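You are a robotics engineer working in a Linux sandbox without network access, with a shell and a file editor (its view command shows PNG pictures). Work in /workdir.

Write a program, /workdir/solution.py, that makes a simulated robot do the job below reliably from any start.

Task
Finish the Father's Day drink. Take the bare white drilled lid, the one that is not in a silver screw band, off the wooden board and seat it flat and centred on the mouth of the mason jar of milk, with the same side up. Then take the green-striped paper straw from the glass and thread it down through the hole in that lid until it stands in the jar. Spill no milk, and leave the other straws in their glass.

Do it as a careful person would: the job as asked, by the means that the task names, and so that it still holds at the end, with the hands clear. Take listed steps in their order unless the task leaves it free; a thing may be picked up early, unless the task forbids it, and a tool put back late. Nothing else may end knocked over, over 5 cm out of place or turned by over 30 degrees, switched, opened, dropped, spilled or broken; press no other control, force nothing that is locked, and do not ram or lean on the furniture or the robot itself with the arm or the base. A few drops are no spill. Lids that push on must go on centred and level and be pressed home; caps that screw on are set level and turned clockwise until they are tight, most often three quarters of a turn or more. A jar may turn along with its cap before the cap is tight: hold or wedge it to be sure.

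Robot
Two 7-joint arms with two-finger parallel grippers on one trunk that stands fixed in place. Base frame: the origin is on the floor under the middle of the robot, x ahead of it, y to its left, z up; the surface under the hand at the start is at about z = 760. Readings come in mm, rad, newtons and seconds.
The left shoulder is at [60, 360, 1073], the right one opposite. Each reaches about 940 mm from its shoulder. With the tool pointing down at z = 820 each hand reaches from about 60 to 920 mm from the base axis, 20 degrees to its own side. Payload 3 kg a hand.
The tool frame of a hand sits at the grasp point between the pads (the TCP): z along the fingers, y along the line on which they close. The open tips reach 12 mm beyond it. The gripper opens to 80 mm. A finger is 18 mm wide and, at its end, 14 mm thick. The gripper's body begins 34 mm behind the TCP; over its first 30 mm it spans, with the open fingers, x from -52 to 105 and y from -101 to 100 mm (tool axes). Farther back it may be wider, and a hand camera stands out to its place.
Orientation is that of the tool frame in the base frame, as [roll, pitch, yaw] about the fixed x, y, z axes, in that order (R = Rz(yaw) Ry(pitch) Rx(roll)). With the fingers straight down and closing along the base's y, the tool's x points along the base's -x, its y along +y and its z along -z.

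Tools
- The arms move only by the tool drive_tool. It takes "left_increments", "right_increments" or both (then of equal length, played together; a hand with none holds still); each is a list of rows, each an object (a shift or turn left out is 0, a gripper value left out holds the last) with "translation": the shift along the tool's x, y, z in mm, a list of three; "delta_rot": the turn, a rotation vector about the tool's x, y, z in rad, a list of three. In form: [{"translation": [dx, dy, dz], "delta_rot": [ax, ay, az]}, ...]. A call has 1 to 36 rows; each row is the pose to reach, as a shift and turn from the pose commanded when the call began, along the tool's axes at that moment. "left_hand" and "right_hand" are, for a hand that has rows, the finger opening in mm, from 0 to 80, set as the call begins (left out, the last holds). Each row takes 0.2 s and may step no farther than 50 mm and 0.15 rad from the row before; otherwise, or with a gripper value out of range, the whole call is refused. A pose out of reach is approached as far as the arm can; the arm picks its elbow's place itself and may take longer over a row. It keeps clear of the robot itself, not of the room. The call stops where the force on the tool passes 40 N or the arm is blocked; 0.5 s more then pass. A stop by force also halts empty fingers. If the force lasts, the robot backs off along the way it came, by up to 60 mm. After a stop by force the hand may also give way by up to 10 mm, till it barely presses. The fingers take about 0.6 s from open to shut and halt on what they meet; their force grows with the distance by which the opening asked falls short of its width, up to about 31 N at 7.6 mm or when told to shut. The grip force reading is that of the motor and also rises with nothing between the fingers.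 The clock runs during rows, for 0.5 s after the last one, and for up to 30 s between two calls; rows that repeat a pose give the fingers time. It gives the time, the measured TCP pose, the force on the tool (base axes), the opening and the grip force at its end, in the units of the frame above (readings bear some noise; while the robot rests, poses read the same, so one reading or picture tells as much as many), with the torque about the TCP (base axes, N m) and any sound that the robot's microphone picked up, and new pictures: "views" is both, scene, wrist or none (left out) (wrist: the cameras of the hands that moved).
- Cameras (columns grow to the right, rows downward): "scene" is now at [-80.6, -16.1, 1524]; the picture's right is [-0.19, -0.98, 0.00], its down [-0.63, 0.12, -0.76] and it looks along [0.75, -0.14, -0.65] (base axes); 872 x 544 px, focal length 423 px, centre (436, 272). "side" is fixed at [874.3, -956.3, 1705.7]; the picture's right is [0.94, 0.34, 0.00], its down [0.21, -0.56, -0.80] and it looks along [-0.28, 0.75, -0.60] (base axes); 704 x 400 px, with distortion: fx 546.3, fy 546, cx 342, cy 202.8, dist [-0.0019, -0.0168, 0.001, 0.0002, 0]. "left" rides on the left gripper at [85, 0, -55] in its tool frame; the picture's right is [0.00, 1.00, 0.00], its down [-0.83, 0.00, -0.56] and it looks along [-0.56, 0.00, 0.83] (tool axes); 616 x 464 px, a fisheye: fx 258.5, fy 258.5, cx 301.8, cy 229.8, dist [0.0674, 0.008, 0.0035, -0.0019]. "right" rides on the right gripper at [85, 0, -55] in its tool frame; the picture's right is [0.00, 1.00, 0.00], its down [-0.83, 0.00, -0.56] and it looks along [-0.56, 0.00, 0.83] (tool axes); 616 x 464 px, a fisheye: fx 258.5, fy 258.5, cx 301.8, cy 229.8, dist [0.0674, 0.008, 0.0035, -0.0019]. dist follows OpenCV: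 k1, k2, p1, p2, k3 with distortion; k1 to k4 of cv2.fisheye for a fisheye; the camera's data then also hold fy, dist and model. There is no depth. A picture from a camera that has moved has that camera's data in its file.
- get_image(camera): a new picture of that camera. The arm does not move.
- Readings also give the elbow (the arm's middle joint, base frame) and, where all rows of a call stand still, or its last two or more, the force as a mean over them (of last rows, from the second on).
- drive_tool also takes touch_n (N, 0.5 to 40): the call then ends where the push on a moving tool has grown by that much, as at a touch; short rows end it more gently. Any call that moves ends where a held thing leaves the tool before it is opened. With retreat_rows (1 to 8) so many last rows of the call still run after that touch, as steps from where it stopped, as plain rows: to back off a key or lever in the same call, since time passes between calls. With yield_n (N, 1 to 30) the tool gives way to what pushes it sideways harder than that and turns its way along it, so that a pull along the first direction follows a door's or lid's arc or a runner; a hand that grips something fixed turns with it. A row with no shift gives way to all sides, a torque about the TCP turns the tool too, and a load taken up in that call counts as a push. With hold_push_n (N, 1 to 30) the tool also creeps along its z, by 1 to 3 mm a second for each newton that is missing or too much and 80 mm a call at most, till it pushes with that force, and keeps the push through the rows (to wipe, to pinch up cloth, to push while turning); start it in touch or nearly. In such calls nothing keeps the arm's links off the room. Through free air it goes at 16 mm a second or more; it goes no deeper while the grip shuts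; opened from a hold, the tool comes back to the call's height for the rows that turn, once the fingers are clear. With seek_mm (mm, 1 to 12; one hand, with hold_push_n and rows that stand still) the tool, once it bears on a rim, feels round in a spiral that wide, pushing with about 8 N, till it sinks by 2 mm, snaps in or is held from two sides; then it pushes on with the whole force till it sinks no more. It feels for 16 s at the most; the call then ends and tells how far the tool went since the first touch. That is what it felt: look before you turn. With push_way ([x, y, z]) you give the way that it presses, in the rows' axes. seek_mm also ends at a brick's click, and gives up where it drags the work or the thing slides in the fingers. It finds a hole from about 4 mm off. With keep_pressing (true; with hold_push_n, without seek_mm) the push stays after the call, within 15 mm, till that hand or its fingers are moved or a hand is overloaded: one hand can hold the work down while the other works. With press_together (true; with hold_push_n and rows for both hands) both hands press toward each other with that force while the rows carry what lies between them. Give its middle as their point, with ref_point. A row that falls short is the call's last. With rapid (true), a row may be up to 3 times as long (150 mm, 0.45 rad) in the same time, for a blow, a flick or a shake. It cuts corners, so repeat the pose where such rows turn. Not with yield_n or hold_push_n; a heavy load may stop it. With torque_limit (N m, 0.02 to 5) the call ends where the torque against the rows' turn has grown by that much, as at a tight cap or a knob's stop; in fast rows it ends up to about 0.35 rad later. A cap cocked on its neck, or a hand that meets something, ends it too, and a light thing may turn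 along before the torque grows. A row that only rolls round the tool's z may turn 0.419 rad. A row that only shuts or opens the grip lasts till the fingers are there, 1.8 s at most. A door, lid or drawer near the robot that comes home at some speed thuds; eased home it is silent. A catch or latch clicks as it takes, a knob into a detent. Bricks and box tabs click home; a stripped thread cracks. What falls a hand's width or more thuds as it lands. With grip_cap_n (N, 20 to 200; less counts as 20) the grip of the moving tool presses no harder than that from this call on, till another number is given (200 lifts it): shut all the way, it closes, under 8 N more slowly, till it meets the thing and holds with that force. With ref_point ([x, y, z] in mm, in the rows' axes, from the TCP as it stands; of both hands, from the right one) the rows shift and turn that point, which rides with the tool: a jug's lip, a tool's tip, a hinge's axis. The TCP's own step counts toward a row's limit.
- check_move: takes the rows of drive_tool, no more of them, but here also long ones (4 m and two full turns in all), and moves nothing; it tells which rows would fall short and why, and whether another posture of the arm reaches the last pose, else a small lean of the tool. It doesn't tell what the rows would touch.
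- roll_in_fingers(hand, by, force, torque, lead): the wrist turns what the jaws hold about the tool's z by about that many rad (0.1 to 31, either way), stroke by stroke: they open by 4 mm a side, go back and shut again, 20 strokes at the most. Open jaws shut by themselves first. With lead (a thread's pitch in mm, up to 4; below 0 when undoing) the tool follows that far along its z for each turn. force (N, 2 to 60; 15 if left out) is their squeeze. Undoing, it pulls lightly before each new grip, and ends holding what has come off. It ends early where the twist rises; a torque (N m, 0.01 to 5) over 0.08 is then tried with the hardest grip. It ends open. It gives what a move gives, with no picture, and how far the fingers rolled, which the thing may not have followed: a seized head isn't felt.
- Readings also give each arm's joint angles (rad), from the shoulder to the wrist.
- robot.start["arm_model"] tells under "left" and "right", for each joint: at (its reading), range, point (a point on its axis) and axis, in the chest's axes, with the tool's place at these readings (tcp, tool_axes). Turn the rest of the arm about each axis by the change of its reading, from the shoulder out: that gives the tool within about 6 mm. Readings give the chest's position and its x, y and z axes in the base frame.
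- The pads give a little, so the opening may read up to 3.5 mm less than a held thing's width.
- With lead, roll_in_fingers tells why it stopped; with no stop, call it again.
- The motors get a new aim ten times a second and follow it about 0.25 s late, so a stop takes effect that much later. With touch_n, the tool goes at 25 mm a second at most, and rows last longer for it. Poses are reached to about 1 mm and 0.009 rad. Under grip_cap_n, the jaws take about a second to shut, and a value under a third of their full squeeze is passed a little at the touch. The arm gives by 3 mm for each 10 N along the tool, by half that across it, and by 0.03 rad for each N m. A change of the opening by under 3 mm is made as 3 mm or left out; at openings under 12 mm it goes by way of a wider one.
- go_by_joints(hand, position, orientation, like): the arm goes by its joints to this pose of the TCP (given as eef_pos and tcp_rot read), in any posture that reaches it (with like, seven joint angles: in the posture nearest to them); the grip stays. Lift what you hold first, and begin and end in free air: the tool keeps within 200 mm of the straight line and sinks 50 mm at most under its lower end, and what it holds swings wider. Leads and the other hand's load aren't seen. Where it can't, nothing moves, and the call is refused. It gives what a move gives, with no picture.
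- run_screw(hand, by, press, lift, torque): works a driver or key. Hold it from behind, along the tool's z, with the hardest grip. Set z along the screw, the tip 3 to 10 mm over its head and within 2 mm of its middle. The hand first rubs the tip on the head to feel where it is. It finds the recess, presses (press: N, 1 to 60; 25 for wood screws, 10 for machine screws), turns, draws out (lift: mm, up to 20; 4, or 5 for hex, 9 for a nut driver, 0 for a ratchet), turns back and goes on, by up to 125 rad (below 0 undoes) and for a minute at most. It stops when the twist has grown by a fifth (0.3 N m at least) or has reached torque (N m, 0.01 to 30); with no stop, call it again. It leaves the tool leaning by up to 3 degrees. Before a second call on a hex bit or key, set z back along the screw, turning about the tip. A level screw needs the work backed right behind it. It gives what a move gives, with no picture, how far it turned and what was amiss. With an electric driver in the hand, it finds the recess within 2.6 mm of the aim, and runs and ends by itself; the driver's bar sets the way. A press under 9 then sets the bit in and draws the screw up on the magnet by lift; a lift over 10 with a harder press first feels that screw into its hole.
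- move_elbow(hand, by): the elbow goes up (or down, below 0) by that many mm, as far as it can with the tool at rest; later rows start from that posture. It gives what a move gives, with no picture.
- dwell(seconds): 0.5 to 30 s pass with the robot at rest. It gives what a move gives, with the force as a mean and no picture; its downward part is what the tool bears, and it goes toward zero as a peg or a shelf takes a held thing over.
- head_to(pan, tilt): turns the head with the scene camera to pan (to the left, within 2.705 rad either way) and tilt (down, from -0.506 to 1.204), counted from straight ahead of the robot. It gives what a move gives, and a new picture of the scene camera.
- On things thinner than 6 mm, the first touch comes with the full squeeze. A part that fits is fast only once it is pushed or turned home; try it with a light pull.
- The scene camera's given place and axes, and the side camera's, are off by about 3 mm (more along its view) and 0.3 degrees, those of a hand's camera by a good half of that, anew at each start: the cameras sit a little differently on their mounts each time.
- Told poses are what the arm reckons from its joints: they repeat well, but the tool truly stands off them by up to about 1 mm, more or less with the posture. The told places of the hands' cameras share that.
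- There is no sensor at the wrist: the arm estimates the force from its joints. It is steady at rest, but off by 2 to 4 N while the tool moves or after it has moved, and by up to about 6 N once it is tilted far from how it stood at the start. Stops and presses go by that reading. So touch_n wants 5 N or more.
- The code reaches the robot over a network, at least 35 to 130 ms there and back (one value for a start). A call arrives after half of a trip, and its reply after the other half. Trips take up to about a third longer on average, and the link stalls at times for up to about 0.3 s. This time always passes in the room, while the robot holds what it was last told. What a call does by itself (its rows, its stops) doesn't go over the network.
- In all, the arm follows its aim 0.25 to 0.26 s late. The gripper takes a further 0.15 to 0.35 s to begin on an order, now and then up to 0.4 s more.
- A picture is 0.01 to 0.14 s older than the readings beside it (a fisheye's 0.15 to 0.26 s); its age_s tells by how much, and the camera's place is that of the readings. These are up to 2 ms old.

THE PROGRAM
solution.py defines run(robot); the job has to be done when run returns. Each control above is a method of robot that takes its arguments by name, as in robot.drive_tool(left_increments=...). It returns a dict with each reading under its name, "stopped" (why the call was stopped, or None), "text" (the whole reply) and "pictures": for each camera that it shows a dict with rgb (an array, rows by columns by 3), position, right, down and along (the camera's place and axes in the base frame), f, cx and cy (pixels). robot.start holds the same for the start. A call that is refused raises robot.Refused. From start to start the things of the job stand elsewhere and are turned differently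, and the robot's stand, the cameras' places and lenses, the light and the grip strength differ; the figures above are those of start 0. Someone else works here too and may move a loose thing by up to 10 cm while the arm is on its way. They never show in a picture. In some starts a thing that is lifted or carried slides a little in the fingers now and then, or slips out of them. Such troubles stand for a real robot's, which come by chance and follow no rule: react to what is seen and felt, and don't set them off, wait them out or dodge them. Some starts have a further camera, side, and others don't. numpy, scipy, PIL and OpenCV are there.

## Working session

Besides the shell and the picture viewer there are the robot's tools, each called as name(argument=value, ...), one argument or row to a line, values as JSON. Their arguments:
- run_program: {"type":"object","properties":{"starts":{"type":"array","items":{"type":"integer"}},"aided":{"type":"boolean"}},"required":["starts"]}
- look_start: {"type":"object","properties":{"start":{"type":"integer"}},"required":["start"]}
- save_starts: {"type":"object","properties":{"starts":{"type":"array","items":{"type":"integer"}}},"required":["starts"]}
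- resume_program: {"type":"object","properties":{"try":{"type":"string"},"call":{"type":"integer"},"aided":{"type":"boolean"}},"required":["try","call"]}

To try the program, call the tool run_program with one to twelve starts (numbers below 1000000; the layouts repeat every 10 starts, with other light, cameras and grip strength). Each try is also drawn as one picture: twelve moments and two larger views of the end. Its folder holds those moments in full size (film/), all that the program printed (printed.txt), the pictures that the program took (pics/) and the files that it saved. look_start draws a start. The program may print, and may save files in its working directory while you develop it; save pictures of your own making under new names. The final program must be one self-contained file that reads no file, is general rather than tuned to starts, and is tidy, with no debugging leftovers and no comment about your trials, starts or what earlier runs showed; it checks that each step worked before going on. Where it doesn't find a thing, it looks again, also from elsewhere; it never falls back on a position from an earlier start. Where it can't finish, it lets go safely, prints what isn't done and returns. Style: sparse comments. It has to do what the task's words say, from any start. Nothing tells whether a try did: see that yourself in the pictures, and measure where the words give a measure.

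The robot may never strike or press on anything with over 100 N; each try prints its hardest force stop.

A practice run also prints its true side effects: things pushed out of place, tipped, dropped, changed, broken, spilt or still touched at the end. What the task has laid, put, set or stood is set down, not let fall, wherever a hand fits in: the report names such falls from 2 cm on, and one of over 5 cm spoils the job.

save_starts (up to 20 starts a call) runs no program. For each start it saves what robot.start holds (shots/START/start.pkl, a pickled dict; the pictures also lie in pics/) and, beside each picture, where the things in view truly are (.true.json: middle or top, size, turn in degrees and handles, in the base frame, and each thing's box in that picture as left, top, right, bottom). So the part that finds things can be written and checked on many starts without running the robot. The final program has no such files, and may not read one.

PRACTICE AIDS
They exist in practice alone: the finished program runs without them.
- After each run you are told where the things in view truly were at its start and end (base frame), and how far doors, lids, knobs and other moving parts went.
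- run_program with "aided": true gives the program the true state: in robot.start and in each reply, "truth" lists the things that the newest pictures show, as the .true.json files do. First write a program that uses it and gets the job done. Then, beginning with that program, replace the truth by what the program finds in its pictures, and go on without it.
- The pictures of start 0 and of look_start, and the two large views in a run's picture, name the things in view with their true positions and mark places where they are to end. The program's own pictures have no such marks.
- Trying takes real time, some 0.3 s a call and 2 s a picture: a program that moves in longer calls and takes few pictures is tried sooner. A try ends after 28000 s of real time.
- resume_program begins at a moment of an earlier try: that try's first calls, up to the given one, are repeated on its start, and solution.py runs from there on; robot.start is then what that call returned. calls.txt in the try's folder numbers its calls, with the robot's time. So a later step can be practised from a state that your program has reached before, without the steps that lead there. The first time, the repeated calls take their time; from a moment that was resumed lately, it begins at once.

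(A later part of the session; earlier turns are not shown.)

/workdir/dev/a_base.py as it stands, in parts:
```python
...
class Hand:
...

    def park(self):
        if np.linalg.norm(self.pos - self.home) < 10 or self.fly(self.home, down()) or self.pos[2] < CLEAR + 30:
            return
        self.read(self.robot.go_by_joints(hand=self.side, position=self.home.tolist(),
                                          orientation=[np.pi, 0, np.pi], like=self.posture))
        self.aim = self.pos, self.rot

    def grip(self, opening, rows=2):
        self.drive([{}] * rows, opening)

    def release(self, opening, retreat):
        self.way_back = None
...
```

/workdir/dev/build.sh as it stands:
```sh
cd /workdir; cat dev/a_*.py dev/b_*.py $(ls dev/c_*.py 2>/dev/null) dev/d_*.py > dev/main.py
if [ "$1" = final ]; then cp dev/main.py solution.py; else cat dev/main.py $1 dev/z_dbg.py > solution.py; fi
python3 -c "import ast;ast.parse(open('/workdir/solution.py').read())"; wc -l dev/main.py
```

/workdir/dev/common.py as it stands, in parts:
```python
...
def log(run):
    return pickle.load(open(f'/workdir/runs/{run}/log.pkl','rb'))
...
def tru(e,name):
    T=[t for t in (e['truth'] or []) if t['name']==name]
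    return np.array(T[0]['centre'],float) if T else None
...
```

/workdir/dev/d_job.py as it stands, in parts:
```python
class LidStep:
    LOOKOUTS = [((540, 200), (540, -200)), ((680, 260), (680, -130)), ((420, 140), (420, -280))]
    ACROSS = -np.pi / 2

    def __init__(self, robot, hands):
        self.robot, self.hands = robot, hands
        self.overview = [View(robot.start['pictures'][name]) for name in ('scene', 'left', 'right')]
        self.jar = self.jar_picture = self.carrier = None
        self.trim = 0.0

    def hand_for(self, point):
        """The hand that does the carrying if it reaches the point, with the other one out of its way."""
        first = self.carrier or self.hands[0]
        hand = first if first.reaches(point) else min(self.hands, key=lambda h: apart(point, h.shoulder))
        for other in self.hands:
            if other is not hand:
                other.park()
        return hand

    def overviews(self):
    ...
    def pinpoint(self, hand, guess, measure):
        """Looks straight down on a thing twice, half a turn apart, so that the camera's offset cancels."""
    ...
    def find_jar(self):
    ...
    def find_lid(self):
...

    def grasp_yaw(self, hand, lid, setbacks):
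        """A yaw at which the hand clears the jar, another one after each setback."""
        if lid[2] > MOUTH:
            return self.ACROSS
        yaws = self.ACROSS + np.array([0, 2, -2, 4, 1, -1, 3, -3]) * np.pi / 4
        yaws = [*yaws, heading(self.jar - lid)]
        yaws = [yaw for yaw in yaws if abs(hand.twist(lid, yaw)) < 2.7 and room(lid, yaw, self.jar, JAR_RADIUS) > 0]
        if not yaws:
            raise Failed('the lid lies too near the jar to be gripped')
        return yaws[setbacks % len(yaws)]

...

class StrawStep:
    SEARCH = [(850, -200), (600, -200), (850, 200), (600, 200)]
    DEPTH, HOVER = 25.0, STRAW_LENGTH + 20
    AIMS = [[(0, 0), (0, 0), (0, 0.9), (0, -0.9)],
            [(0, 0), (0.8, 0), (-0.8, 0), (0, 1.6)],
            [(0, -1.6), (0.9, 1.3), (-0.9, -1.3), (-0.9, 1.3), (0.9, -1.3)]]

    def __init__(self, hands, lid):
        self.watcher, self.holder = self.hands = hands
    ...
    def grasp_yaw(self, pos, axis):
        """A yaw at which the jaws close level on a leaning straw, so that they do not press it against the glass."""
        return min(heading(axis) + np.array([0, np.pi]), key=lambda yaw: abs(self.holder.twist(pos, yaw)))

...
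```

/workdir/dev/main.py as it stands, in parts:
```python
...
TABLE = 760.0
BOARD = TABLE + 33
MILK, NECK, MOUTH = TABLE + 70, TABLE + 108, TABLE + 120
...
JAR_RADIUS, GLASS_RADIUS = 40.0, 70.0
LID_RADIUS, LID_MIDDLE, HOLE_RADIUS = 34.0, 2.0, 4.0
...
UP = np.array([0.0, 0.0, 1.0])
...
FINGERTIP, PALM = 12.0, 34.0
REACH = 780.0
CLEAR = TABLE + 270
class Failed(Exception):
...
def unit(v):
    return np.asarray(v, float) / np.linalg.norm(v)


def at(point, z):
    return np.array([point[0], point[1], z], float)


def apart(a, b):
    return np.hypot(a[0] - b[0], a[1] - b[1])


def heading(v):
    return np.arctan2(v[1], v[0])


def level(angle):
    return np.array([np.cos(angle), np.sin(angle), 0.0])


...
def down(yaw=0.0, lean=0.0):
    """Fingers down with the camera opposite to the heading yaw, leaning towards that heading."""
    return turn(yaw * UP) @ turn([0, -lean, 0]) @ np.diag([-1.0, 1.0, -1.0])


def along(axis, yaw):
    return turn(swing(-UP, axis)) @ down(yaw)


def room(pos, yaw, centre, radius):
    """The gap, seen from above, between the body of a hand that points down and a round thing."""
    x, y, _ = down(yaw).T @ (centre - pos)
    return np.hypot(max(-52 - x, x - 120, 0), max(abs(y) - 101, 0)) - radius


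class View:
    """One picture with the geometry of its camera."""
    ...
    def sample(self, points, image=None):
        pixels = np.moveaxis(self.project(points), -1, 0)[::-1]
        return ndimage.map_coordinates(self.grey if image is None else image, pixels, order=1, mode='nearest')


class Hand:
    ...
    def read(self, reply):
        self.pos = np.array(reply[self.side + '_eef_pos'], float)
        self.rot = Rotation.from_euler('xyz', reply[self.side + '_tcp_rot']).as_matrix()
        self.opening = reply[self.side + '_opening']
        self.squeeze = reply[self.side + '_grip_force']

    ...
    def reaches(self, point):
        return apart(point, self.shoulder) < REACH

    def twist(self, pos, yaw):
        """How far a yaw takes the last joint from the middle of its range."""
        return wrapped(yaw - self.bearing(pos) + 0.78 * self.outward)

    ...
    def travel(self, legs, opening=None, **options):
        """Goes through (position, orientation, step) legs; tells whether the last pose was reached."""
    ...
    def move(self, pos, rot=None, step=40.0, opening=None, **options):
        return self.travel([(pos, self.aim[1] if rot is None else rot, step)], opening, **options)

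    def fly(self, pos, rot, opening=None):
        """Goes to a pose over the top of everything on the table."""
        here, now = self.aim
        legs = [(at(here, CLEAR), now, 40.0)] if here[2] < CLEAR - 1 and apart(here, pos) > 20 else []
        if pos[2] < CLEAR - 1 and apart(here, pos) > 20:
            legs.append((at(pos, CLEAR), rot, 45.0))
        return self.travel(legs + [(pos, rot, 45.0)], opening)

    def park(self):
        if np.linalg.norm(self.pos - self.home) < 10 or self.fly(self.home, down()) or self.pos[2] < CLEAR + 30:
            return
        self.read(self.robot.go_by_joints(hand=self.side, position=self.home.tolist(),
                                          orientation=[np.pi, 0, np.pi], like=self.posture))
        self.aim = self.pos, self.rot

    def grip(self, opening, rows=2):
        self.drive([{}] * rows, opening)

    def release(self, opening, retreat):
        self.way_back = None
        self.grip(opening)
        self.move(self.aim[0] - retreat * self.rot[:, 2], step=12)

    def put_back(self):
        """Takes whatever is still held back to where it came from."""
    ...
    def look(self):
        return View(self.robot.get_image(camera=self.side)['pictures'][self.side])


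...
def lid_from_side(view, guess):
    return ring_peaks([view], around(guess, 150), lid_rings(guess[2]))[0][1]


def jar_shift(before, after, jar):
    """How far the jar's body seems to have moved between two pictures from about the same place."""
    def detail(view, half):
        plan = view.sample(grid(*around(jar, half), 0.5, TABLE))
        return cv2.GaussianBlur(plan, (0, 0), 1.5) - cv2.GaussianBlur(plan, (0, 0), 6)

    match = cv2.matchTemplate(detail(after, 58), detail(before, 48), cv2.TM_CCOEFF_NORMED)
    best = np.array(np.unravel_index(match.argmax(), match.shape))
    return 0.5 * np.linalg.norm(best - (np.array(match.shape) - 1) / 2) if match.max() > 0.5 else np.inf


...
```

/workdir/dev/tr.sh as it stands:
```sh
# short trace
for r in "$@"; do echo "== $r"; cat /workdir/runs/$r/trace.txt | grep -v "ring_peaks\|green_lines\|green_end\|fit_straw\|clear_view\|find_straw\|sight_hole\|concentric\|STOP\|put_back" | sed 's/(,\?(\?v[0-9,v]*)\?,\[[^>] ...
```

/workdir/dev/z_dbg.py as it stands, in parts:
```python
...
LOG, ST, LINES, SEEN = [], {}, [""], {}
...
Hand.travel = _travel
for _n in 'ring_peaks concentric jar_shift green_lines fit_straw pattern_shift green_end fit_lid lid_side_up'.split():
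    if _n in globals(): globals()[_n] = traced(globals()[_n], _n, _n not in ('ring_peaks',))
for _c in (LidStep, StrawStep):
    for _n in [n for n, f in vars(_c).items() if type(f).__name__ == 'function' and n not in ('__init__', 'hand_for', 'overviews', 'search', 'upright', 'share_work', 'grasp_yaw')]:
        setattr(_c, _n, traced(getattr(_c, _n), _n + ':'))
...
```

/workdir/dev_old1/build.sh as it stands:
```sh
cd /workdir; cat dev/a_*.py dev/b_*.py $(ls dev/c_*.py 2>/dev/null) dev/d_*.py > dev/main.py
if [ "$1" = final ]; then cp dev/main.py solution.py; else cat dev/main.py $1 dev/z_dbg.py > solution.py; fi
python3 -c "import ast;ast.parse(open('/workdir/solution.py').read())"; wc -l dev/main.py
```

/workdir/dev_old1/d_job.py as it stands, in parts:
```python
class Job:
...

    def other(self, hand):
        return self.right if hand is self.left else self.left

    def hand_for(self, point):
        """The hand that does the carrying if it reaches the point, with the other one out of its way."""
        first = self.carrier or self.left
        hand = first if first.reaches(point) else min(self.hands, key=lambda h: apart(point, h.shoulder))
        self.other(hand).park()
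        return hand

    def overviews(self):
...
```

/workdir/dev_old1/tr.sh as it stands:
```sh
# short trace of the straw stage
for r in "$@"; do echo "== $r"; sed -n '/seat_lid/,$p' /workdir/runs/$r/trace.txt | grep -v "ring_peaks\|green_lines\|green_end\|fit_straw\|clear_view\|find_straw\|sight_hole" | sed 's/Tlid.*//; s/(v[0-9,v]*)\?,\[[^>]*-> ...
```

```bash
cd /workdir && for r in runs/017_*; do echo == $r $(grep -h "^held" $r/printed.txt | cut -c1-70 | tr '\n' ';'); done; sed -n '/^def run/,$p' runs/021_start28/solution.py | head -70; cat runs/021_start28/printed.txt | cut -c1-250 | head -30
```

```text
== runs/017_start21 held 64.8 18.0 ([649.0, 221.0, 820.0], -89.0, 0) 805.6999999999999;held 65.3 17.8 ([620.0, 156.0, 820.0], -89.0, 0) 806.8;held 65.3 17.7 ([605.0, -231.0, 927.0], 148.0, 0);
== runs/017_start22 held 64.5 20.1 ([549.0, 220.0, 820.0], -90.0, 0) 805.5;held 62.4 0.0 ([424.0, 288.0, 762.0], 164.0, 0);
== runs/017_start23 held 64.4 20.9 ([599.0, 170.0, 820.0], -94.0, 0) 806.9;held 61.6 0.1 ([586.0, 169.0, 795.0], -109.0, 0);
== runs/017_start24 held 64.6 17.9 ([550.0, 221.0, 820.0], -90.0, 0) 805.5999999999999;held 61.9 0.0 ([546.0, 173.0, 795.0], -98.0, 0);
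== runs/017_start25 held 64.5 17.8 ([598.0, 171.0, 820.0], -94.0, 0) 805.8;held 64.5 17.2 ([513.0, -79.0, 930.0], 155.0, 0);
== runs/017_start26 held 64.6 17.6 ([600.0, 220.0, 819.0], -90.0, 0) 805.0;held 61.5 0.1 ([515.0, -16.0, 762.0], 152.0, 180);
== runs/017_start27 held 62.4 0.0 ([600.0, 170.0, 795.0], -92.0, 0) 806.9;held 62.4 0.0 ([600.0, 170.0, 795.0], -92.0, 0);
== runs/017_start28 held 64.6 18.2 ([550.0, 220.0, 820.0], -91.0, 0) 805.5;held 61.8 0.1 ([551.0, 220.0, 795.0], -92.0, 0);
== runs/017_start29 held 65.0 21.9 ([650.0, 171.0, 820.0], -91.0, 0) 807.0999999999999;held 62.2 0.1 ([663.0, -8.0, 762.0], 122.0, 0);
def run(robot):
    st = {}
    H = Hand(robot, 'left', st); LID = 'drilled jar lid'
    B = truth(st, 'pine backing board')['centre']
    corner = np.array([B[0] - 134, B[1] - 205, 0.0]); diag = unit([1, 1, 0])
    home = np.array([B[0] - 30, B[1] - 50, 0])
    Q = down(np.pi / 4)
    def inhand():
        u = truth(st, LID)
        return tuple(int(v) for v in np.round(H.rot.T @ (np.array(u['centre']) - H.pos))) + (u['tilt'],)
    H.move([H.pos[0], H.pos[1], 815], step=4)
    for trial in range(2):
        lid = truth(st, LID)['centre']
        H.move([lid[0], lid[1], 815], Q, step=10)
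        H.move([lid[0], lid[1], 806.5], step=4)
        H.grip(62, 4)
        H.move([lid[0], lid[1], 807.5], step=4)
        H.move(corner + 18 * diag + [0, 0, 807.5], step=25); print('dragged', H.opening, H.squeeze, inhand())
        H.grip(80, 2); print('open', inhand(), tr(st, LID))
        H.move(corner + 18 * diag + [0, 0, 790], step=4, touch_n=6); print('down', H.pos, inhand())
        H.grip(62, 4); print('regrip', H.opening, H.squeeze, H.force, inhand())
        H.move(corner + 18 * diag + [0, 0, 815], step=10)
        out = [inhand()]
        for k in range(24):
            H.move(home + [0, 60 * (k % 2), 812], step=10 if k else 30)
            out.append(inhand())
            if H.squeeze < 5: out.append('LOST'); break
        print(out)
        if H.squeeze > 5: H.move(home + [0, 0, 807.5], step=4)
        H.grip(80, 3)
        H.move([H.pos[0], H.pos[1], 818], step=4)
    jar = np.array(truth(st, 'mason jar')['centre'], float)
    H.move([H.pos[0], H.pos[1], 950])
    H.move([jar[0], jar[1], 950], down(-0.5))
    for op in (80, 76, 72, 69, 66, 63, 58, 52):
        H.move([jar[0], jar[1], 900], opening=op)
        H.move([jar[0], jar[1], 870], step=2, touch_n=5); print('jar', op, H.opening, H.pos, tr(st, 'mason jar'))
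        H.move([jar[0], jar[1], 900])
dragged 64.6 16.0 (1, -1, 12, 0)
open (0, 0, 13, 0) ([469.0, 98.0, 795.0], -90.0, 0)
down [470.   98.3 790.3] (1, 0, -5, 0)
regrip 65.3 16.9 [0.7 1.7 0.5] (1, -1, -5, 1)
  off left [561. 300. 812.] by 0.4 0.004 [-0.5  0.  -1.9] stopped in row 7 (left hand): the held thing left the tool; th
[(2, -1, -5, 1), (1, 0, -5, 0), (1, 0, -4, 0), (1, 0, -5, 0), (1, 0, -5, 0), (1, -1, -5, 0), (1, 0, -5, 0), (1, -1, -5, 0), (1, -1, -5, 0), (1, 0, -5, 0), (1, 0, 17, 0), 'LOST']
dragged 64.6 16.5 (0, -1, 11, 0)
open (0, -1, 12, 0) ([470.0, 97.0, 795.0], -90.0, 0)
down [469.7  97.5 789.8] (0, -1, -5, 0)
regrip 65.3 16.1 [0.3 0.4 0.6] (0, 0, -5, 0)
  off left [561. 240. 812.] by 68.8 0.003 [-1.9  1.   0. ] stopped in row 4 (left hand): the held thing left the tool; th
[(0, 0, -5, 0), (72, -16, 18, 0), 'LOST']
jar 80 80.0 [456.1 -58.8 869.5] ([456.0, -59.0, 821.0], -114.0, 0)
jar 76 76.0 [456.2 -58.7 869.5] ([456.0, -59.0, 821.0], -114.0, 0)
jar 72 72.0 [455.9 -58.8 870. ] ([456.0, -59.0, 821.0], -114.0, 0)
jar 69 69.0 [455.7 -59.  869.9] ([456.0, -59.0, 821.0], -114.0, 0)
jar 66 66.1 [455.7 -59.2 870.5] ([456.0, -59.0, 821.0], -114.0, 0)
jar 63 63.0 [456.2 -59.2 893.9] ([456.0, -59.0, 821.0], -114.0, 0)
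jar 58 58.0 [456.2 -59.1 894. ] ([456.0, -59.0, 821.0], -114.0, 0)
jar 52 52.0 [456.  -59.1 893.8] ([456.0, -59.0, 821.0], -114.0, 0)
```

```bash
cd /workdir && sed -n 50,58p runs/046_start44/calls.txt && cat > dev/x6.py <<'EOF'

def run(robot):
    H = Hand(robot, 'left')
    def lid():
        H.look(); T = SEEN['drilled jar lid']; return np.array(T['centre'], float), T['tilt'], T['yaw']
    print(H.pos, ST['left_ft_force'])
    for press, ask in ((0.0, 62), (-1.0, 62), (-2.0, 62), (-1.0, 66), (-1, 0), (-2.0, 66)):
        c, tilt, yaw = lid()
        H.move(at(c, 779), opening=80, step=5)
        H.move(at(c, 767), step=1, touch_n=5); z = H.pos[2]; f0 = ST['left_ft_force']
        H.move(at(c, z + press), step=3); z1 = H.pos[2]; f1 = ST['left_ft_force']
        H.grip(ask, 4); z2 = H.pos[2]; f2 = ST['left_ft_force']; g = H.opening, H.squeeze
        ok = H.move(at(c, z + 10), step=2)
        print(press, ask, 'z', np.array([z, z1, z2]), 'Fz', f0[2], f1[2], f2[2], 'grip', g, ok, (H.opening, H.squeeze), lid(), H.pos[2].round(1))
        H.move(at(c, z + 1), step=3); H.grip(80); H.move(at(c, 790))
EOF
bash dev/build.sh dev/x6.py
```

```text
50 120.1 s drive_tool
51 122.9 s drive_tool
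52 123.0 s get_image
53 125.1 s drive_tool
54 127.5 s drive_tool
55 128.6 s drive_tool
56 130.6 s drive_tool
57 131.8 s drive_tool
58 133.0 s drive_tool
817 dev/main.py
```

resume_program(
  try="046_start44",
  call=53,
  aided=true,
)

```text
start 44: the program ran to its end; ended at 204 s after 60 calls; force stops 0; side effects: none; picture: runs/047_start44/film.png
truly, at the start (base frame, mm): drilled jar lid middle [550.0, 220.0, 795.0], turned -90.0 degrees; mason jar middle [525.0, -175.0, 821.0], turned -49.0 degrees; paper straw middle [852.0, -176.0, 858.0], turned -156.0 degrees; bottle cap middle [510.0, -380.0, 977.0], turned -105.0 degrees; original almond milk bottle middle [510.0, -380.0, 871.0], turned -105.0 degrees; screw band middle [653.0, 133.0, 801.0], turned -15.0 degrees; pilot-holed jar lid middle [653.0, 133.0, 796.0], turned -15.0 degrees; drill chuck middle [753.0, 144.0, 796.0], turned to -0.0 degrees (shut 0.0, open 360.0); pine backing board middle [591.0, 290.0, 776.0], turned -90.0 degrees; drill speed switch middle [815.0, 81.0, 794.0], slid to 0.0 (shut 0.0, open 9.0); drill trigger middle [842.0, 156.0, 795.0], slid to -0.0 (shut 0.0, open 7.0); drill direction switch middle [849.0, 131.0, 798.0], slid to 4.0 (shut -4.0, open 4.0); cordless drill middle [868.0, 155.0, 794.0], turned 153.0 degrees; battery pack middle [916.0, 238.0, 794.0], turned 153.0 degrees
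truly, at the end (base frame, mm): 
truly, parts that move: drill chuck turns from 0 (shut) to 360 (open) degrees: -0 at the start, -0 to -0 on the way, -0 at the end; drill speed switch slides from 0 (shut) to 9 (open) mm: 0 at the start, 0 to 0 on the way, 0 at the end; drill trigger slides from 0 (shut) to 7 (open) mm: -0 at the start, -0 to -0 on the way, -0 at the end; drill direction switch slides from -4 (shut) to 4 (open) mm: 4 at the start, 4 to 4 on the way, 4 at the end; kitchen scale tare button slides from 0 (shut) to 2 (open) mm: -0 at the start, -0 to -0 on the way, -0 at the end; clippers handle turns from 0 (shut) to 20 (open) degrees: 20 at the start, 20 to 20 on the way, 20 at the end
[485.   -1.9 778. ] [-0.1, -1.5, 1.7]
0.0 62 z [772.3 772.3 772.4] Fz 2.9 2.7 2.3 grip (64.5, 19.3) True (64.5, 18.8) (array([483.,  -2., 772.]), 180, 135.0) 782.6
-1.0 62 z [772.3 772.3 772.2] Fz 3.0 4.5 4.6 grip (64.5, 19.5) True (64.5, 19.7) (array([483.,  -2., 772.]), 180, 135.0) 782.3
-2.0 62 z [772.3 772.3 772.3] Fz 2.1 7.0 6.7 grip (64.5, 19.0) True (64.5, 19.4) (array([483.,  -1., 770.]), 180, 135.0) 780.6
-1.0 66 z [772.1 772.1 772.2] Fz 2.9 5.1 5.6 grip (66.0, 0.1) True (66.0, 0.1) (array([483.,  -2., 762.]), 180, 135.0) 781.9
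-1 0 z [772.2 772.1 772.1] Fz 2.6 5.8 3.8 grip (64.2, 24.7) True (64.2, 25.2) (array([483.,  -2., 772.]), 180, 135.0) 781.9
-2.0 66 z [772.2 772.2 772.2] Fz 2.0 5.2 5.3 grip (65.7, 0.1) True (66.0, 0.0) (array([483.,  -1., 762.]), 180, 135.0) 780.3
t=204 pics=12 real=110
```

```bash
cd /workdir/dev && python3 - <<'EOF'
s=open('d_job.py').read()
a=s.index('    def grasp_yaw(self, hand, lid'); b=s.index('class StrawStep')
s=s[:a]+'''    def grasp_pose(self, hand, lid, setbacks=0):
        """A pose that holds a lid by its rim with the hand clear of the jar; another one after each setback."""
        pos = lid + (FINGERTIP - LID_MIDDLE) * UP
        if lid[2] > MOUTH:
            return pos, down(self.ACROSS)
        yaws = self.ACROSS + np.array([0, 2, -2, 4, 1, -1, 3, -3]) * np.pi / 4
        yaws = [yaw for yaw in yaws if abs(hand.twist(pos, yaw)) < 2.7 and room(pos, yaw, self.jar, JAR_RADIUS) > 3]
        yaw = yaws[setbacks % len(yaws)] if yaws else heading(self.jar - pos)
        return pos + min(room(pos, yaw, self.jar, JAR_RADIUS) - 3, 0) * level(yaw), down(yaw)

    def way_down(self, pos, rot):
        return [(at(pos, self.jar[2] + 30), rot, 0), (pos + 10 * UP, rot, 5), (at(pos, TABLE + 6), rot, 1.5)]

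    @staticmethod
    def holds_lid(hand):
        return hand.squeeze > 8 and hand.opening > 2 * LID_RADIUS - 10

    def pick_lid(self, hand, lid, setbacks):
        """Grips the lid; gives its middle in tool axes and whether it is upside down, or None."""
        grasp, rot = self.grasp_pose(hand, lid, setbacks)
        hand.fly(at(grasp, CLEAR), rot, 80)
        if not hand.move(grasp + 35 * UP, rot, step=5, touch_n=10):
            return None
        view = hand.look()
        seen = lid_from_side(view, lid)
        if apart(seen, lid) > 9 or not hand.move(grasp + 6 * UP, step=5, touch_n=10):
            return None
        if lid[2] < MOUTH:
            # The lid is thin, so the fingertips have to rest on what it lies on.
            hand.move(grasp - 5 * UP, step=1, touch_n=5)
            if abs(hand.pos[2] - grasp[2]) > 4:
                return None
            grasp[2] = hand.pos[2] - 0.5
        hand.move(grasp, step=8)
        offset = np.array([(lid - hand.pos) @ rot[:, 0], 0, FINGERTIP - LID_MIDDLE])
        hand.grip(self.SQUEEZED, 4)
        if not self.holds_lid(hand):
            return None
        hand.way_back = self.way_down(grasp, rot)
        return offset, seal_shows(view, seen)

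    def turn_over(self, giver, taker, lid, offset):
        """Passes the lid from fingertips to fingertips, which leaves it the other way up, and lays it down again."""
        spot, way = at((500, 0), TABLE + 350), np.array([0.0, taker.outward, 0.0])
        give, take = along(way, self.ACROSS), along(-way, 0)
        giver.move(at(giver.aim[0], CLEAR))
        if (giver.move(spot - give @ offset, give) and taker.move(spot + 120 * way, take, opening=80)
                and taker.move(spot + 6 * way, step=5, touch_n=10)):
            taker.grip(self.SQUEEZED, 4)
        if self.holds_lid(taker):
            giver.release(80, 100)
            giver.park()
            taker.way_back = self.way_down(*self.grasp_pose(taker, lid))
            taker.put_back()
        else:
            taker.release(80, 100)
            taker.park()

    def seat_lid(self, hand, offset):
        """Carries the held lid to the jar and sets it down there; tells whether it did."""
        (here, now), rot = hand.aim, down(self.ACROSS)
        goal = self.jar - rot @ offset + self.trim * rot[:, 1]
        height = max(here[2], goal[2] + 7) + 10
        there = hand.travel([(at(here, height), now, 40), (at(goal, height), rot, 45), (goal + 7 * UP, rot, 10)])
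        if not there or not self.holds_lid(hand):
            return False
        if jar_shift(self.jar_picture, hand.look(), self.jar) > 3:
            hand.put_back()
            self.find_jar()
            return False
        goal -= at(hand.pos - hand.aim[0], 0)
        if hand.travel([(goal + 5 * UP, rot, 4), (goal - 6 * UP, rot, 1.5)], touch_n=5):
            return False
        hand.release(80, 18)
        return True

    def advance(self, hand, lid, offset, upside_down):
        """Seats the held lid, turns it over, or lays it within reach of the hand that is needed for either."""
        needed = self.other(hand) if upside_down else self.carrier
        if needed is hand:
            return self.seat_lid(hand, offset)
        if needed.reaches(lid):
            self.turn_over(hand, needed, lid, offset)
        else:
            way = at(needed.shoulder - lid, 0)
            place = lid + unit(way) * (np.linalg.norm(way) - REACH + 15)
            hand.way_back = self.way_down(*self.grasp_pose(hand, at(place, max(lid[2], BOARD))))
        return False

    def run(self):
        """Gives the middle of the seated lid."""
        self.find_jar()
        lid, setbacks = None, 0
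        for attempt in range(12):
            lid = self.find_lid() if lid is None else lid
            hand = self.hand_for(lid)
            grasp, self.overview = self.pick_lid(hand, lid, setbacks), None
            if grasp and self.advance(hand, lid, *grasp):
                lid = self.pinpoint(hand, self.jar, lid_from_above)
                miss = np.inf if lid is None else apart(lid, self.jar)
                if miss < 1.4 + 0.2 * attempt:
                    return lid
                if miss < 5:
                    self.trim += 0.7 * (self.jar - lid) @ down(self.ACROSS)[:, 1]
                continue
            if self.holds_lid(hand):
                hand.put_back()
            hand.release(80, 30)
            lid, setbacks = None, setbacks + (grasp is None)
        raise Failed('the lid would not sit centred on the jar')


'''+s[b:]
s=s.replace("    ACROSS = -np.pi / 2\n","    ACROSS = -np.pi / 2\n    SQUEEZED = 2 * LID_RADIUS - 8\n")
s=s.replace('''        for other in self.hands:
            if other is not hand:
                other.park()
        return hand
''','''        self.other(hand).park()
        return hand
''')
s=s.replace('''    def hand_for(self, point):''','''    def other(self, hand):
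        return self.hands[hand is self.hands[0]]

    def hand_for(self, point):''')
s=s.replace("hand.opening > 2 * LID_RADIUS - 10","hand.opening > LID_RADIUS")
open('d_job.py','w').write(s)
s=open('b_rings.py').read()
s=s.replace('''def jar_shift(''','''def seal_shows(view, centre):
    """Whether a lid shows the red sealing ring of its underside."""
    redness = view.log[..., 0] - view.log[..., 1]
    spokes = np.array([level(angle) for angle in np.arange(0, 2 * np.pi, 0.1)])
    seal, middle = (np.median(view.sample(centre + radius * spokes, redness)) for radius in (LID_RADIUS - 3, 18))
    return seal - middle > 0.2


def jar_shift(''')
open('b_rings.py','w').write(s)
s=open('z_dbg.py').read()
s=s.replace("'upright', 'share_work', 'grasp_yaw')","'upright', 'share_work', 'grasp_yaw', 'other', 'way_down', 'grasp_pose')").replace("lid_side_up","seal_shows")
open('z_dbg.py','w').write(s)
EOF
cat > x6.py <<'EOF'

def run(robot):
    hands = Hand(robot, 'left'), Hand(robot, 'right')
    S = LidStep.__new__(LidStep); S.robot, S.hands, S.overview, S.jar, S.carrier, S.trim = robot, hands, None, None, None, 0.0
    hands[0].move(hands[0].pos + 200 * UP)
    print(S.run())
EOF
cd ..; bash dev/build.sh dev/x6.py; cd dev; cat > e19.py <<'EOF'
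from common import *
from main import *
import glob,os
for r in sorted(glob.glob('/workdir/runs/03[569]_*')+glob.glob('/workdir/runs/046_*')):
    r=os.path.basename(r); L=log(r); out=[]
    for i,e in enumerate(L):
        if e['tag'] not in ('pick_lid',): continue
        lid=tru(e,'drilled jar lid')
        if lid is None: continue
        v=View(e['pic'])
        if v.eye[2]-lid[2]<85: continue
        c=lid_from_side(v,lid)
        red=v.log[...,0]-v.log[...,1]; sp=np.array([level(a) for a in np.arange(0,2*np.pi,.1)])
        a,b=(np.median(v.sample(c+q*sp,red)) for q in (31,18))
        out.append('%.2f'%(a-b))
    print(r,*out[:10],end=' | ')
EOF
python3 e19.py
```

```text
860 dev/main.py
035_start21 0.01 -0.00 | 035_start24 -0.00 | 035_start28 -0.00 | 035_start29 -0.00 | 036_start30 0.00 | 036_start31 -0.00 -0.01 | 036_start32 -0.00 | 036_start33 0.00 | 036_start36 0.00 | 036_start37 0.00 | 039_start40 -0.00 -0.00 | 039_start41 -0.01 -0.00 -0.00 -0.00 -0.01 -0.01 -0.01 -0.01 -0.01 -0.01 | 039_start42 -0.00 | 039_start48 -0.00 | 039_start49 -0.00 0.00 | 046_start41 -0.00 0.00 -0.01 | 046_start43 0.00 | 046_start44 0.00 0.61 0.36 0.48 0.58 0.60 | 046_start45 0.00 | 046_start46 -0.00 | 046_start49 -0.00 0.01 | 
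```

resume_program(
  try="046_start44",
  call=53,
  aided=true,
)

```text
start 44: the program ran to its end; ended at 418 s after 121 calls; force stops 0; side effects: none; picture: runs/048_start44/film.png
truly, at the start (base frame, mm): drilled jar lid middle [550.0, 220.0, 795.0], turned -90.0 degrees; mason jar middle [525.0, -175.0, 821.0], turned -49.0 degrees; paper straw middle [852.0, -176.0, 858.0], turned -156.0 degrees; bottle cap middle [510.0, -380.0, 977.0], turned -105.0 degrees; original almond milk bottle middle [510.0, -380.0, 871.0], turned -105.0 degrees; screw band middle [653.0, 133.0, 801.0], turned -15.0 degrees; pilot-holed jar lid middle [653.0, 133.0, 796.0], turned -15.0 degrees; drill chuck middle [753.0, 144.0, 796.0], turned to -0.0 degrees (shut 0.0, open 360.0); pine backing board middle [591.0, 290.0, 776.0], turned -90.0 degrees; drill speed switch middle [815.0, 81.0, 794.0], slid to 0.0 (shut 0.0, open 9.0); drill trigger middle [842.0, 156.0, 795.0], slid to -0.0 (shut 0.0, open 7.0); drill direction switch middle [849.0, 131.0, 798.0], slid to 4.0 (shut -4.0, open 4.0); cordless drill middle [868.0, 155.0, 794.0], turned 153.0 degrees; battery pack middle [916.0, 238.0, 794.0], turned 153.0 degrees
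truly, at the end (base frame, mm): drilled jar lid middle [525.0, -175.0, 882.0], turned 150.0 degrees; mason jar middle [525.0, -175.0, 821.0], turned -49.0 degrees; paper straw middle [852.0, -176.0, 858.0], turned -156.0 degrees; bottle cap middle [510.0, -380.0, 977.0], turned -105.0 degrees; original almond milk bottle middle [510.0, -380.0, 871.0], turned -105.0 degrees; clippers handle middle [663.0, -150.0, 765.0], turned to 20.0 degrees (shut 0.0, open 20.0); centre punch middle [666.0, -298.0, 765.0], turned -15.0 degrees; wire clippers middle [699.0, -161.0, 765.0], turned 70.0 degrees; kitchen scale tare button middle [664.0, -520.0, 779.0], slid to -0.0 (shut 0.0, open 2.0); paper straw middle [853.0, -143.0, 859.0], turned 110.0 degrees
truly, parts that move: drill chuck turns from 0 (shut) to 360 (open) degrees: -0 at the start, -0 to -0 on the way, -0 at the end; drill speed switch slides from 0 (shut) to 9 (open) mm: 0 at the start, 0 to 0 on the way, 0 at the end; drill trigger slides from 0 (shut) to 7 (open) mm: -0 at the start, -0 to -0 on the way, -0 at the end; drill direction switch slides from -4 (shut) to 4 (open) mm: 4 at the start, 4 to 4 on the way, 4 at the end; clippers handle turns from 0 (shut) to 20 (open) degrees: 20 at the start, 20 to 20 on the way, 20 at the end; kitchen scale tare button slides from 0 (shut) to 2 (open) mm: -0 at the start, -0 to -0 on the way, -0 at the end
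[ 524.9 -175.5  882. ]
t=418 pics=30 real=337
```

```bash
cd /workdir && bash dev/tr.sh 048_start44 | cut -c1-150 | head -70; grep STOP runs/048_start44/trace.txt | grep -v "force on the tool changed" | cut -c1-140
```

```text
== 048_start44

 143.4 pinpoint: (,left,[ 526.5 -170.5 868. ],jar_from_above) -> [ 524.7 -175.8 868. ] 
 146.7 find_jar: () -> None Tjar=[525.0, -175.0, 821.0]/0
 160.5 pinpoint: (,left,[484.5 -1. 762. ],lid_from_above) -> [484.9 -2.4 762. ] 
 160.5 find_lid: () -> [484.9 -2.4 762. ] Tlid=[485.0, -2.0, 762.0]/180
 178.8 short left [484.9 -2.4 767. ] at [484.7 -2.6 772.2] F [0.1, -0.4, 1.8] call 23
 181.7 seal_shows -> True 
 181.7 pick_lid: (,left,[484.9 -2.4 762. ],0) -> ([ 0.2 0. 10. ],True) Tlid=[485.0, -1.0, 762.0]/180
 183.7 short left [ 484.9 -2.5 1030. ] at [484.8 -1.5 996.2] F [-0.7, -1.9, 0.2] call 26
 204.7 turn_over: (,left,right,[484.9 -2.4 762. ],[ 0.2 0. 10. ]) -> None 
 204.7 advance: (,left,[484.9 -2.4 762. ],[ 0.2 0. 10. ],True) -> False 
 228.3 pinpoint: (,left,[498. -1. 762.],lid_from_above) -> [497.9 -3.2 762. ] 
 228.3 find_lid: () -> [497.9 -3.2 762. ] Tlid=[485.0, -1.0, 762.0]/180
 246.1 short left [497.9 -3.2 767. ] at [497.3 -3. 772.4] F [-1.0, -1.8, 2.6] call 51
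 248.9 seal_shows -> True 
 248.9 pick_lid: (,left,[497.9 -3.2 762. ],0) -> ([ 0.6 0. 10. ],True) Tlid=[498.0, -3.0, 762.0]/180
 253.8 short left [ 500. 10. 1110.6] at [ 499.2 7.1 1096.6] F [0.9, -2.0, 1.7] call 55
 258.9 turn_over: (,left,right,[497.9 -3.2 762. ],[ 0.6 0. 10. ]) -> None 
 258.9 advance: (,left,[497.9 -3.2 762. ],[ 0.6 0. 10. ],True) -> False 
 281.8 pinpoint: (,left,[580.5 -49. 762. ],lid_from_above) -> [580.9 -51.2 762. ] 
 281.8 find_lid: () -> [580.9 -51.2 762. ] Tlid=[551.0, -55.0, 790.0]/162
 300.1 short left [580.9 -51.2 767. ] at [581.6 -50.9 772.3] F [-0.4, -1.7, 1.5] call 76
 303.0 seal_shows -> True 
 303.0 pick_lid: (,left,[580.9 -51.2 762. ],0) -> ([-0. 0. 10.],True) Tlid=[581.0, -50.0, 762.0]/180
 349.3 short right [580.9 -51.2 766. ] at [581. -51.6 772.4] F [0.8, -0.8, 0.3] call 90
 352.8 turn_over: (,left,right,[580.9 -51.2 762. ],[-0. 0. 10.]) -> None 
 352.8 advance: (,left,[580.9 -51.2 762. ],[-0. 0. 10.],True) -> False 
 378.4 pinpoint: (,left,[579. -52. 762.],lid_from_above) -> [582.1 -50.8 762. ] 
 378.4 find_lid: () -> [582.1 -50.8 762. ] Tlid=[583.0, -50.0, 762.0]/0
 396.3 short left [582.1 -50.8 767. ] at [582.3 -50.5 772.3] F [-0.4, -1.5, 2.8] call 110
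 399.2 seal_shows -> False 
 399.2 pick_lid: (,left,[582.1 -50.8 762. ],0) -> ([-0.5 0. 10. ],False) Tlid=[581.0, -51.0, 762.0]/0
 402.1 jar_shift -> 1.00 Tjar=[525.0, -175.0, 821.0]/0
 404.6 short left [ 525.1 -174.9 886. ] at [ 525.4 -175.9 892.3] F [0.1, -1.5, 1.7] call 115
 407.0 seat_lid: (,left,[-0.5 0. 10. ]) -> True Tlid=[525.0, -175.0, 882.0]/0
 407.0 advance: (,left,[582.1 -50.8 762. ],[-0.5 0. 10. ],False) -> True 
 417.5 pinpoint: (,left,[ 524.7 -175.8 882. ],lid_from_above) -> [ 524.9 -175.5 882. ] 
 417.5 run: () -> [ 524.9 -175.5 882. ] 
 183.7 STOP stopped in row 7 (left hand): the held thing left the tool; the comman
 253.8 STOP stopped in row 10 (left hand): the held thing left the tool; the comma
```

View /workdir/runs/048_start44/film.png

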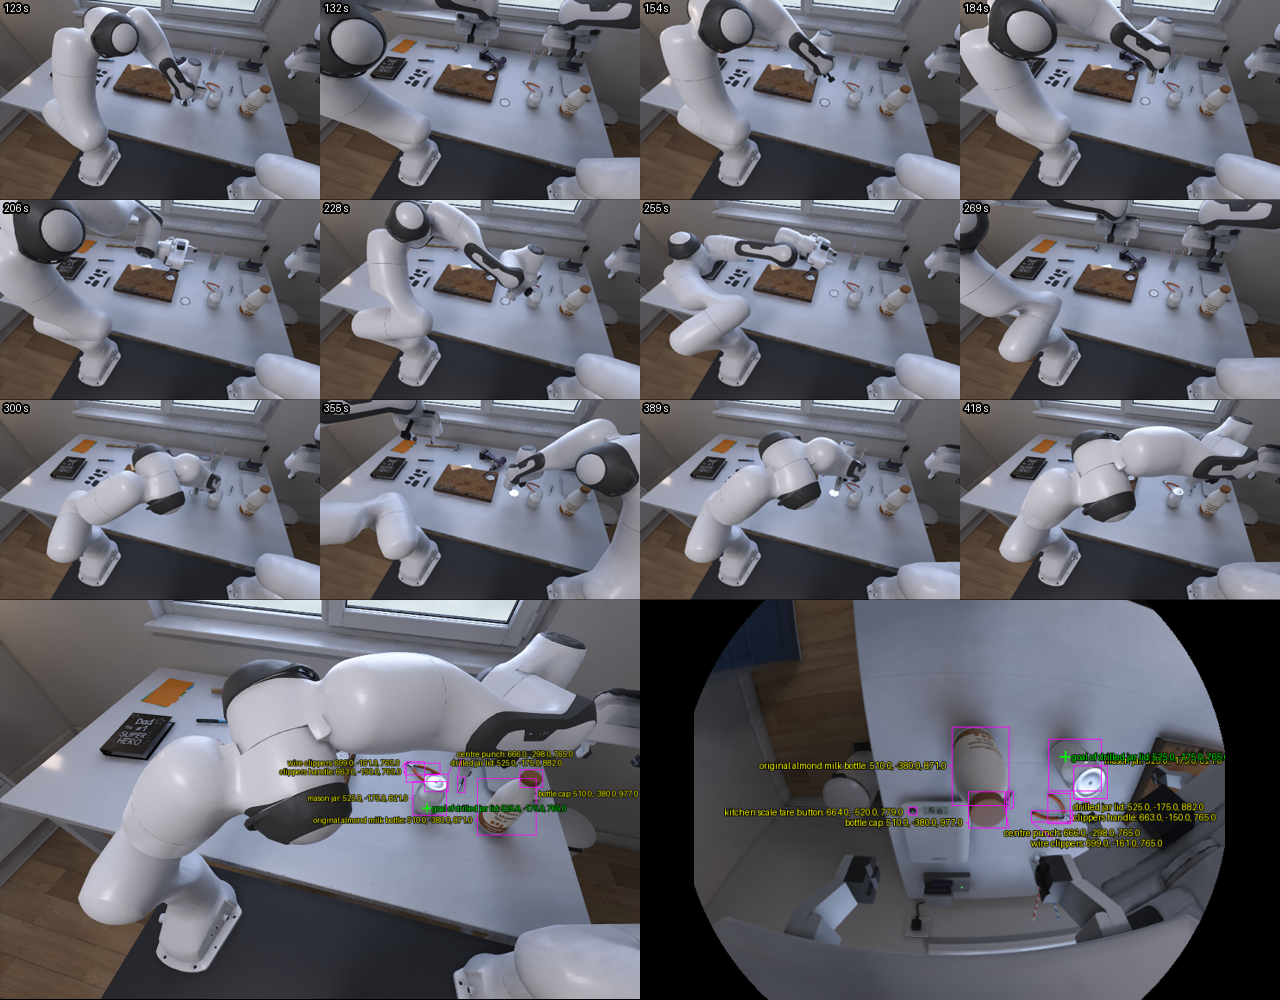

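```bash
cd /workdir/dev && python3 - <<'EOF'
s=open('d_job.py').read()
a=s.index('    def turn_over('); b=s.index('    def seat_lid(')
s=s[:a]+'''    def turn_over(self, giver, taker, lid, offset):
        """Passes the lid from fingertips to fingertips, which leaves it the other way up, and lays it down again."""
        spot, way = at((500, 0), TABLE + 350), np.array([0.0, taker.outward, 0.0])
        give, take = along(way, self.ACROSS), along(-way, 0)
        here, now = giver.aim
        if (giver.travel([(at(here, CLEAR), now, 40), (spot - give @ offset, give, 40)]) and self.holds_lid(giver)
                and taker.travel([(spot + 120 * way, take, 40), (spot + 30 * way, take, 30)], opening=80)
                and taker.move(spot + 6 * way, step=5, touch_n=10)):
            taker.grip(self.SQUEEZED, 4)
        if self.holds_lid(taker):
            giver, taker = taker, giver
            giver.way_back = self.way_down(*self.grasp_pose(giver, lid))
        taker.release(80, 100)
        taker.park()
        if self.holds_lid(giver):
            giver.put_back()
        giver.park()

'''+s[b:]
open('d_job.py','w').write(s)
s=open('a_base.py').read()
a=s.index('    def park('); b=s.index('    def grip(')
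s=s[:a]+'''    def park(self):
        """Goes aside, and there returns to the posture in which the arm started."""
        if np.linalg.norm(self.pos - self.home) > 10:
            self.fly(self.home, down())
            if self.pos[2] > CLEAR + 30:
                with suppress(self.robot.Refused):
                    self.read(self.robot.go_by_joints(hand=self.side, position=self.home.tolist(),
                                                      orientation=[np.pi, 0, np.pi], like=self.posture))
                self.aim = self.pos, self.rot

'''+s[b:]
open('a_base.py','w').write(s)
EOF
cat > x6.py <<'EOF'

def run(robot):
    hands = L, R = Hand(robot, 'left'), Hand(robot, 'right')
    S = LidStep(robot, hands)
    S.find_jar(); lid = S.find_lid()
    spots = [at((470, 30), 762), at((560, 10), 762), at((480, 20), 762), at((540, 0), 762)]
    for k, spot in enumerate(spots[:3]):
        hand = hands[k % 2] if k else L
        S.other(hand).park()
        g = S.pick_lid(hand, lid, 0); S.overview = None
        if g: S.turn_over(hand, S.other(hand), spot, g[0])
        print(k, hand.side, g and g[1], 't', ST['t'], 'J', ST['left_joint angles'], ST['right_joint angles'])
        lid = S.find_lid(); print('   ', lid, SEEN['drilled jar lid']['centre'], SEEN['drilled jar lid']['tilt'])
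    S.overview = None
    print(S.run(), SEEN['drilled jar lid'])
EOF
cd ..; bash dev/build.sh dev/x6.py
```

```text
864 dev/main.py
```

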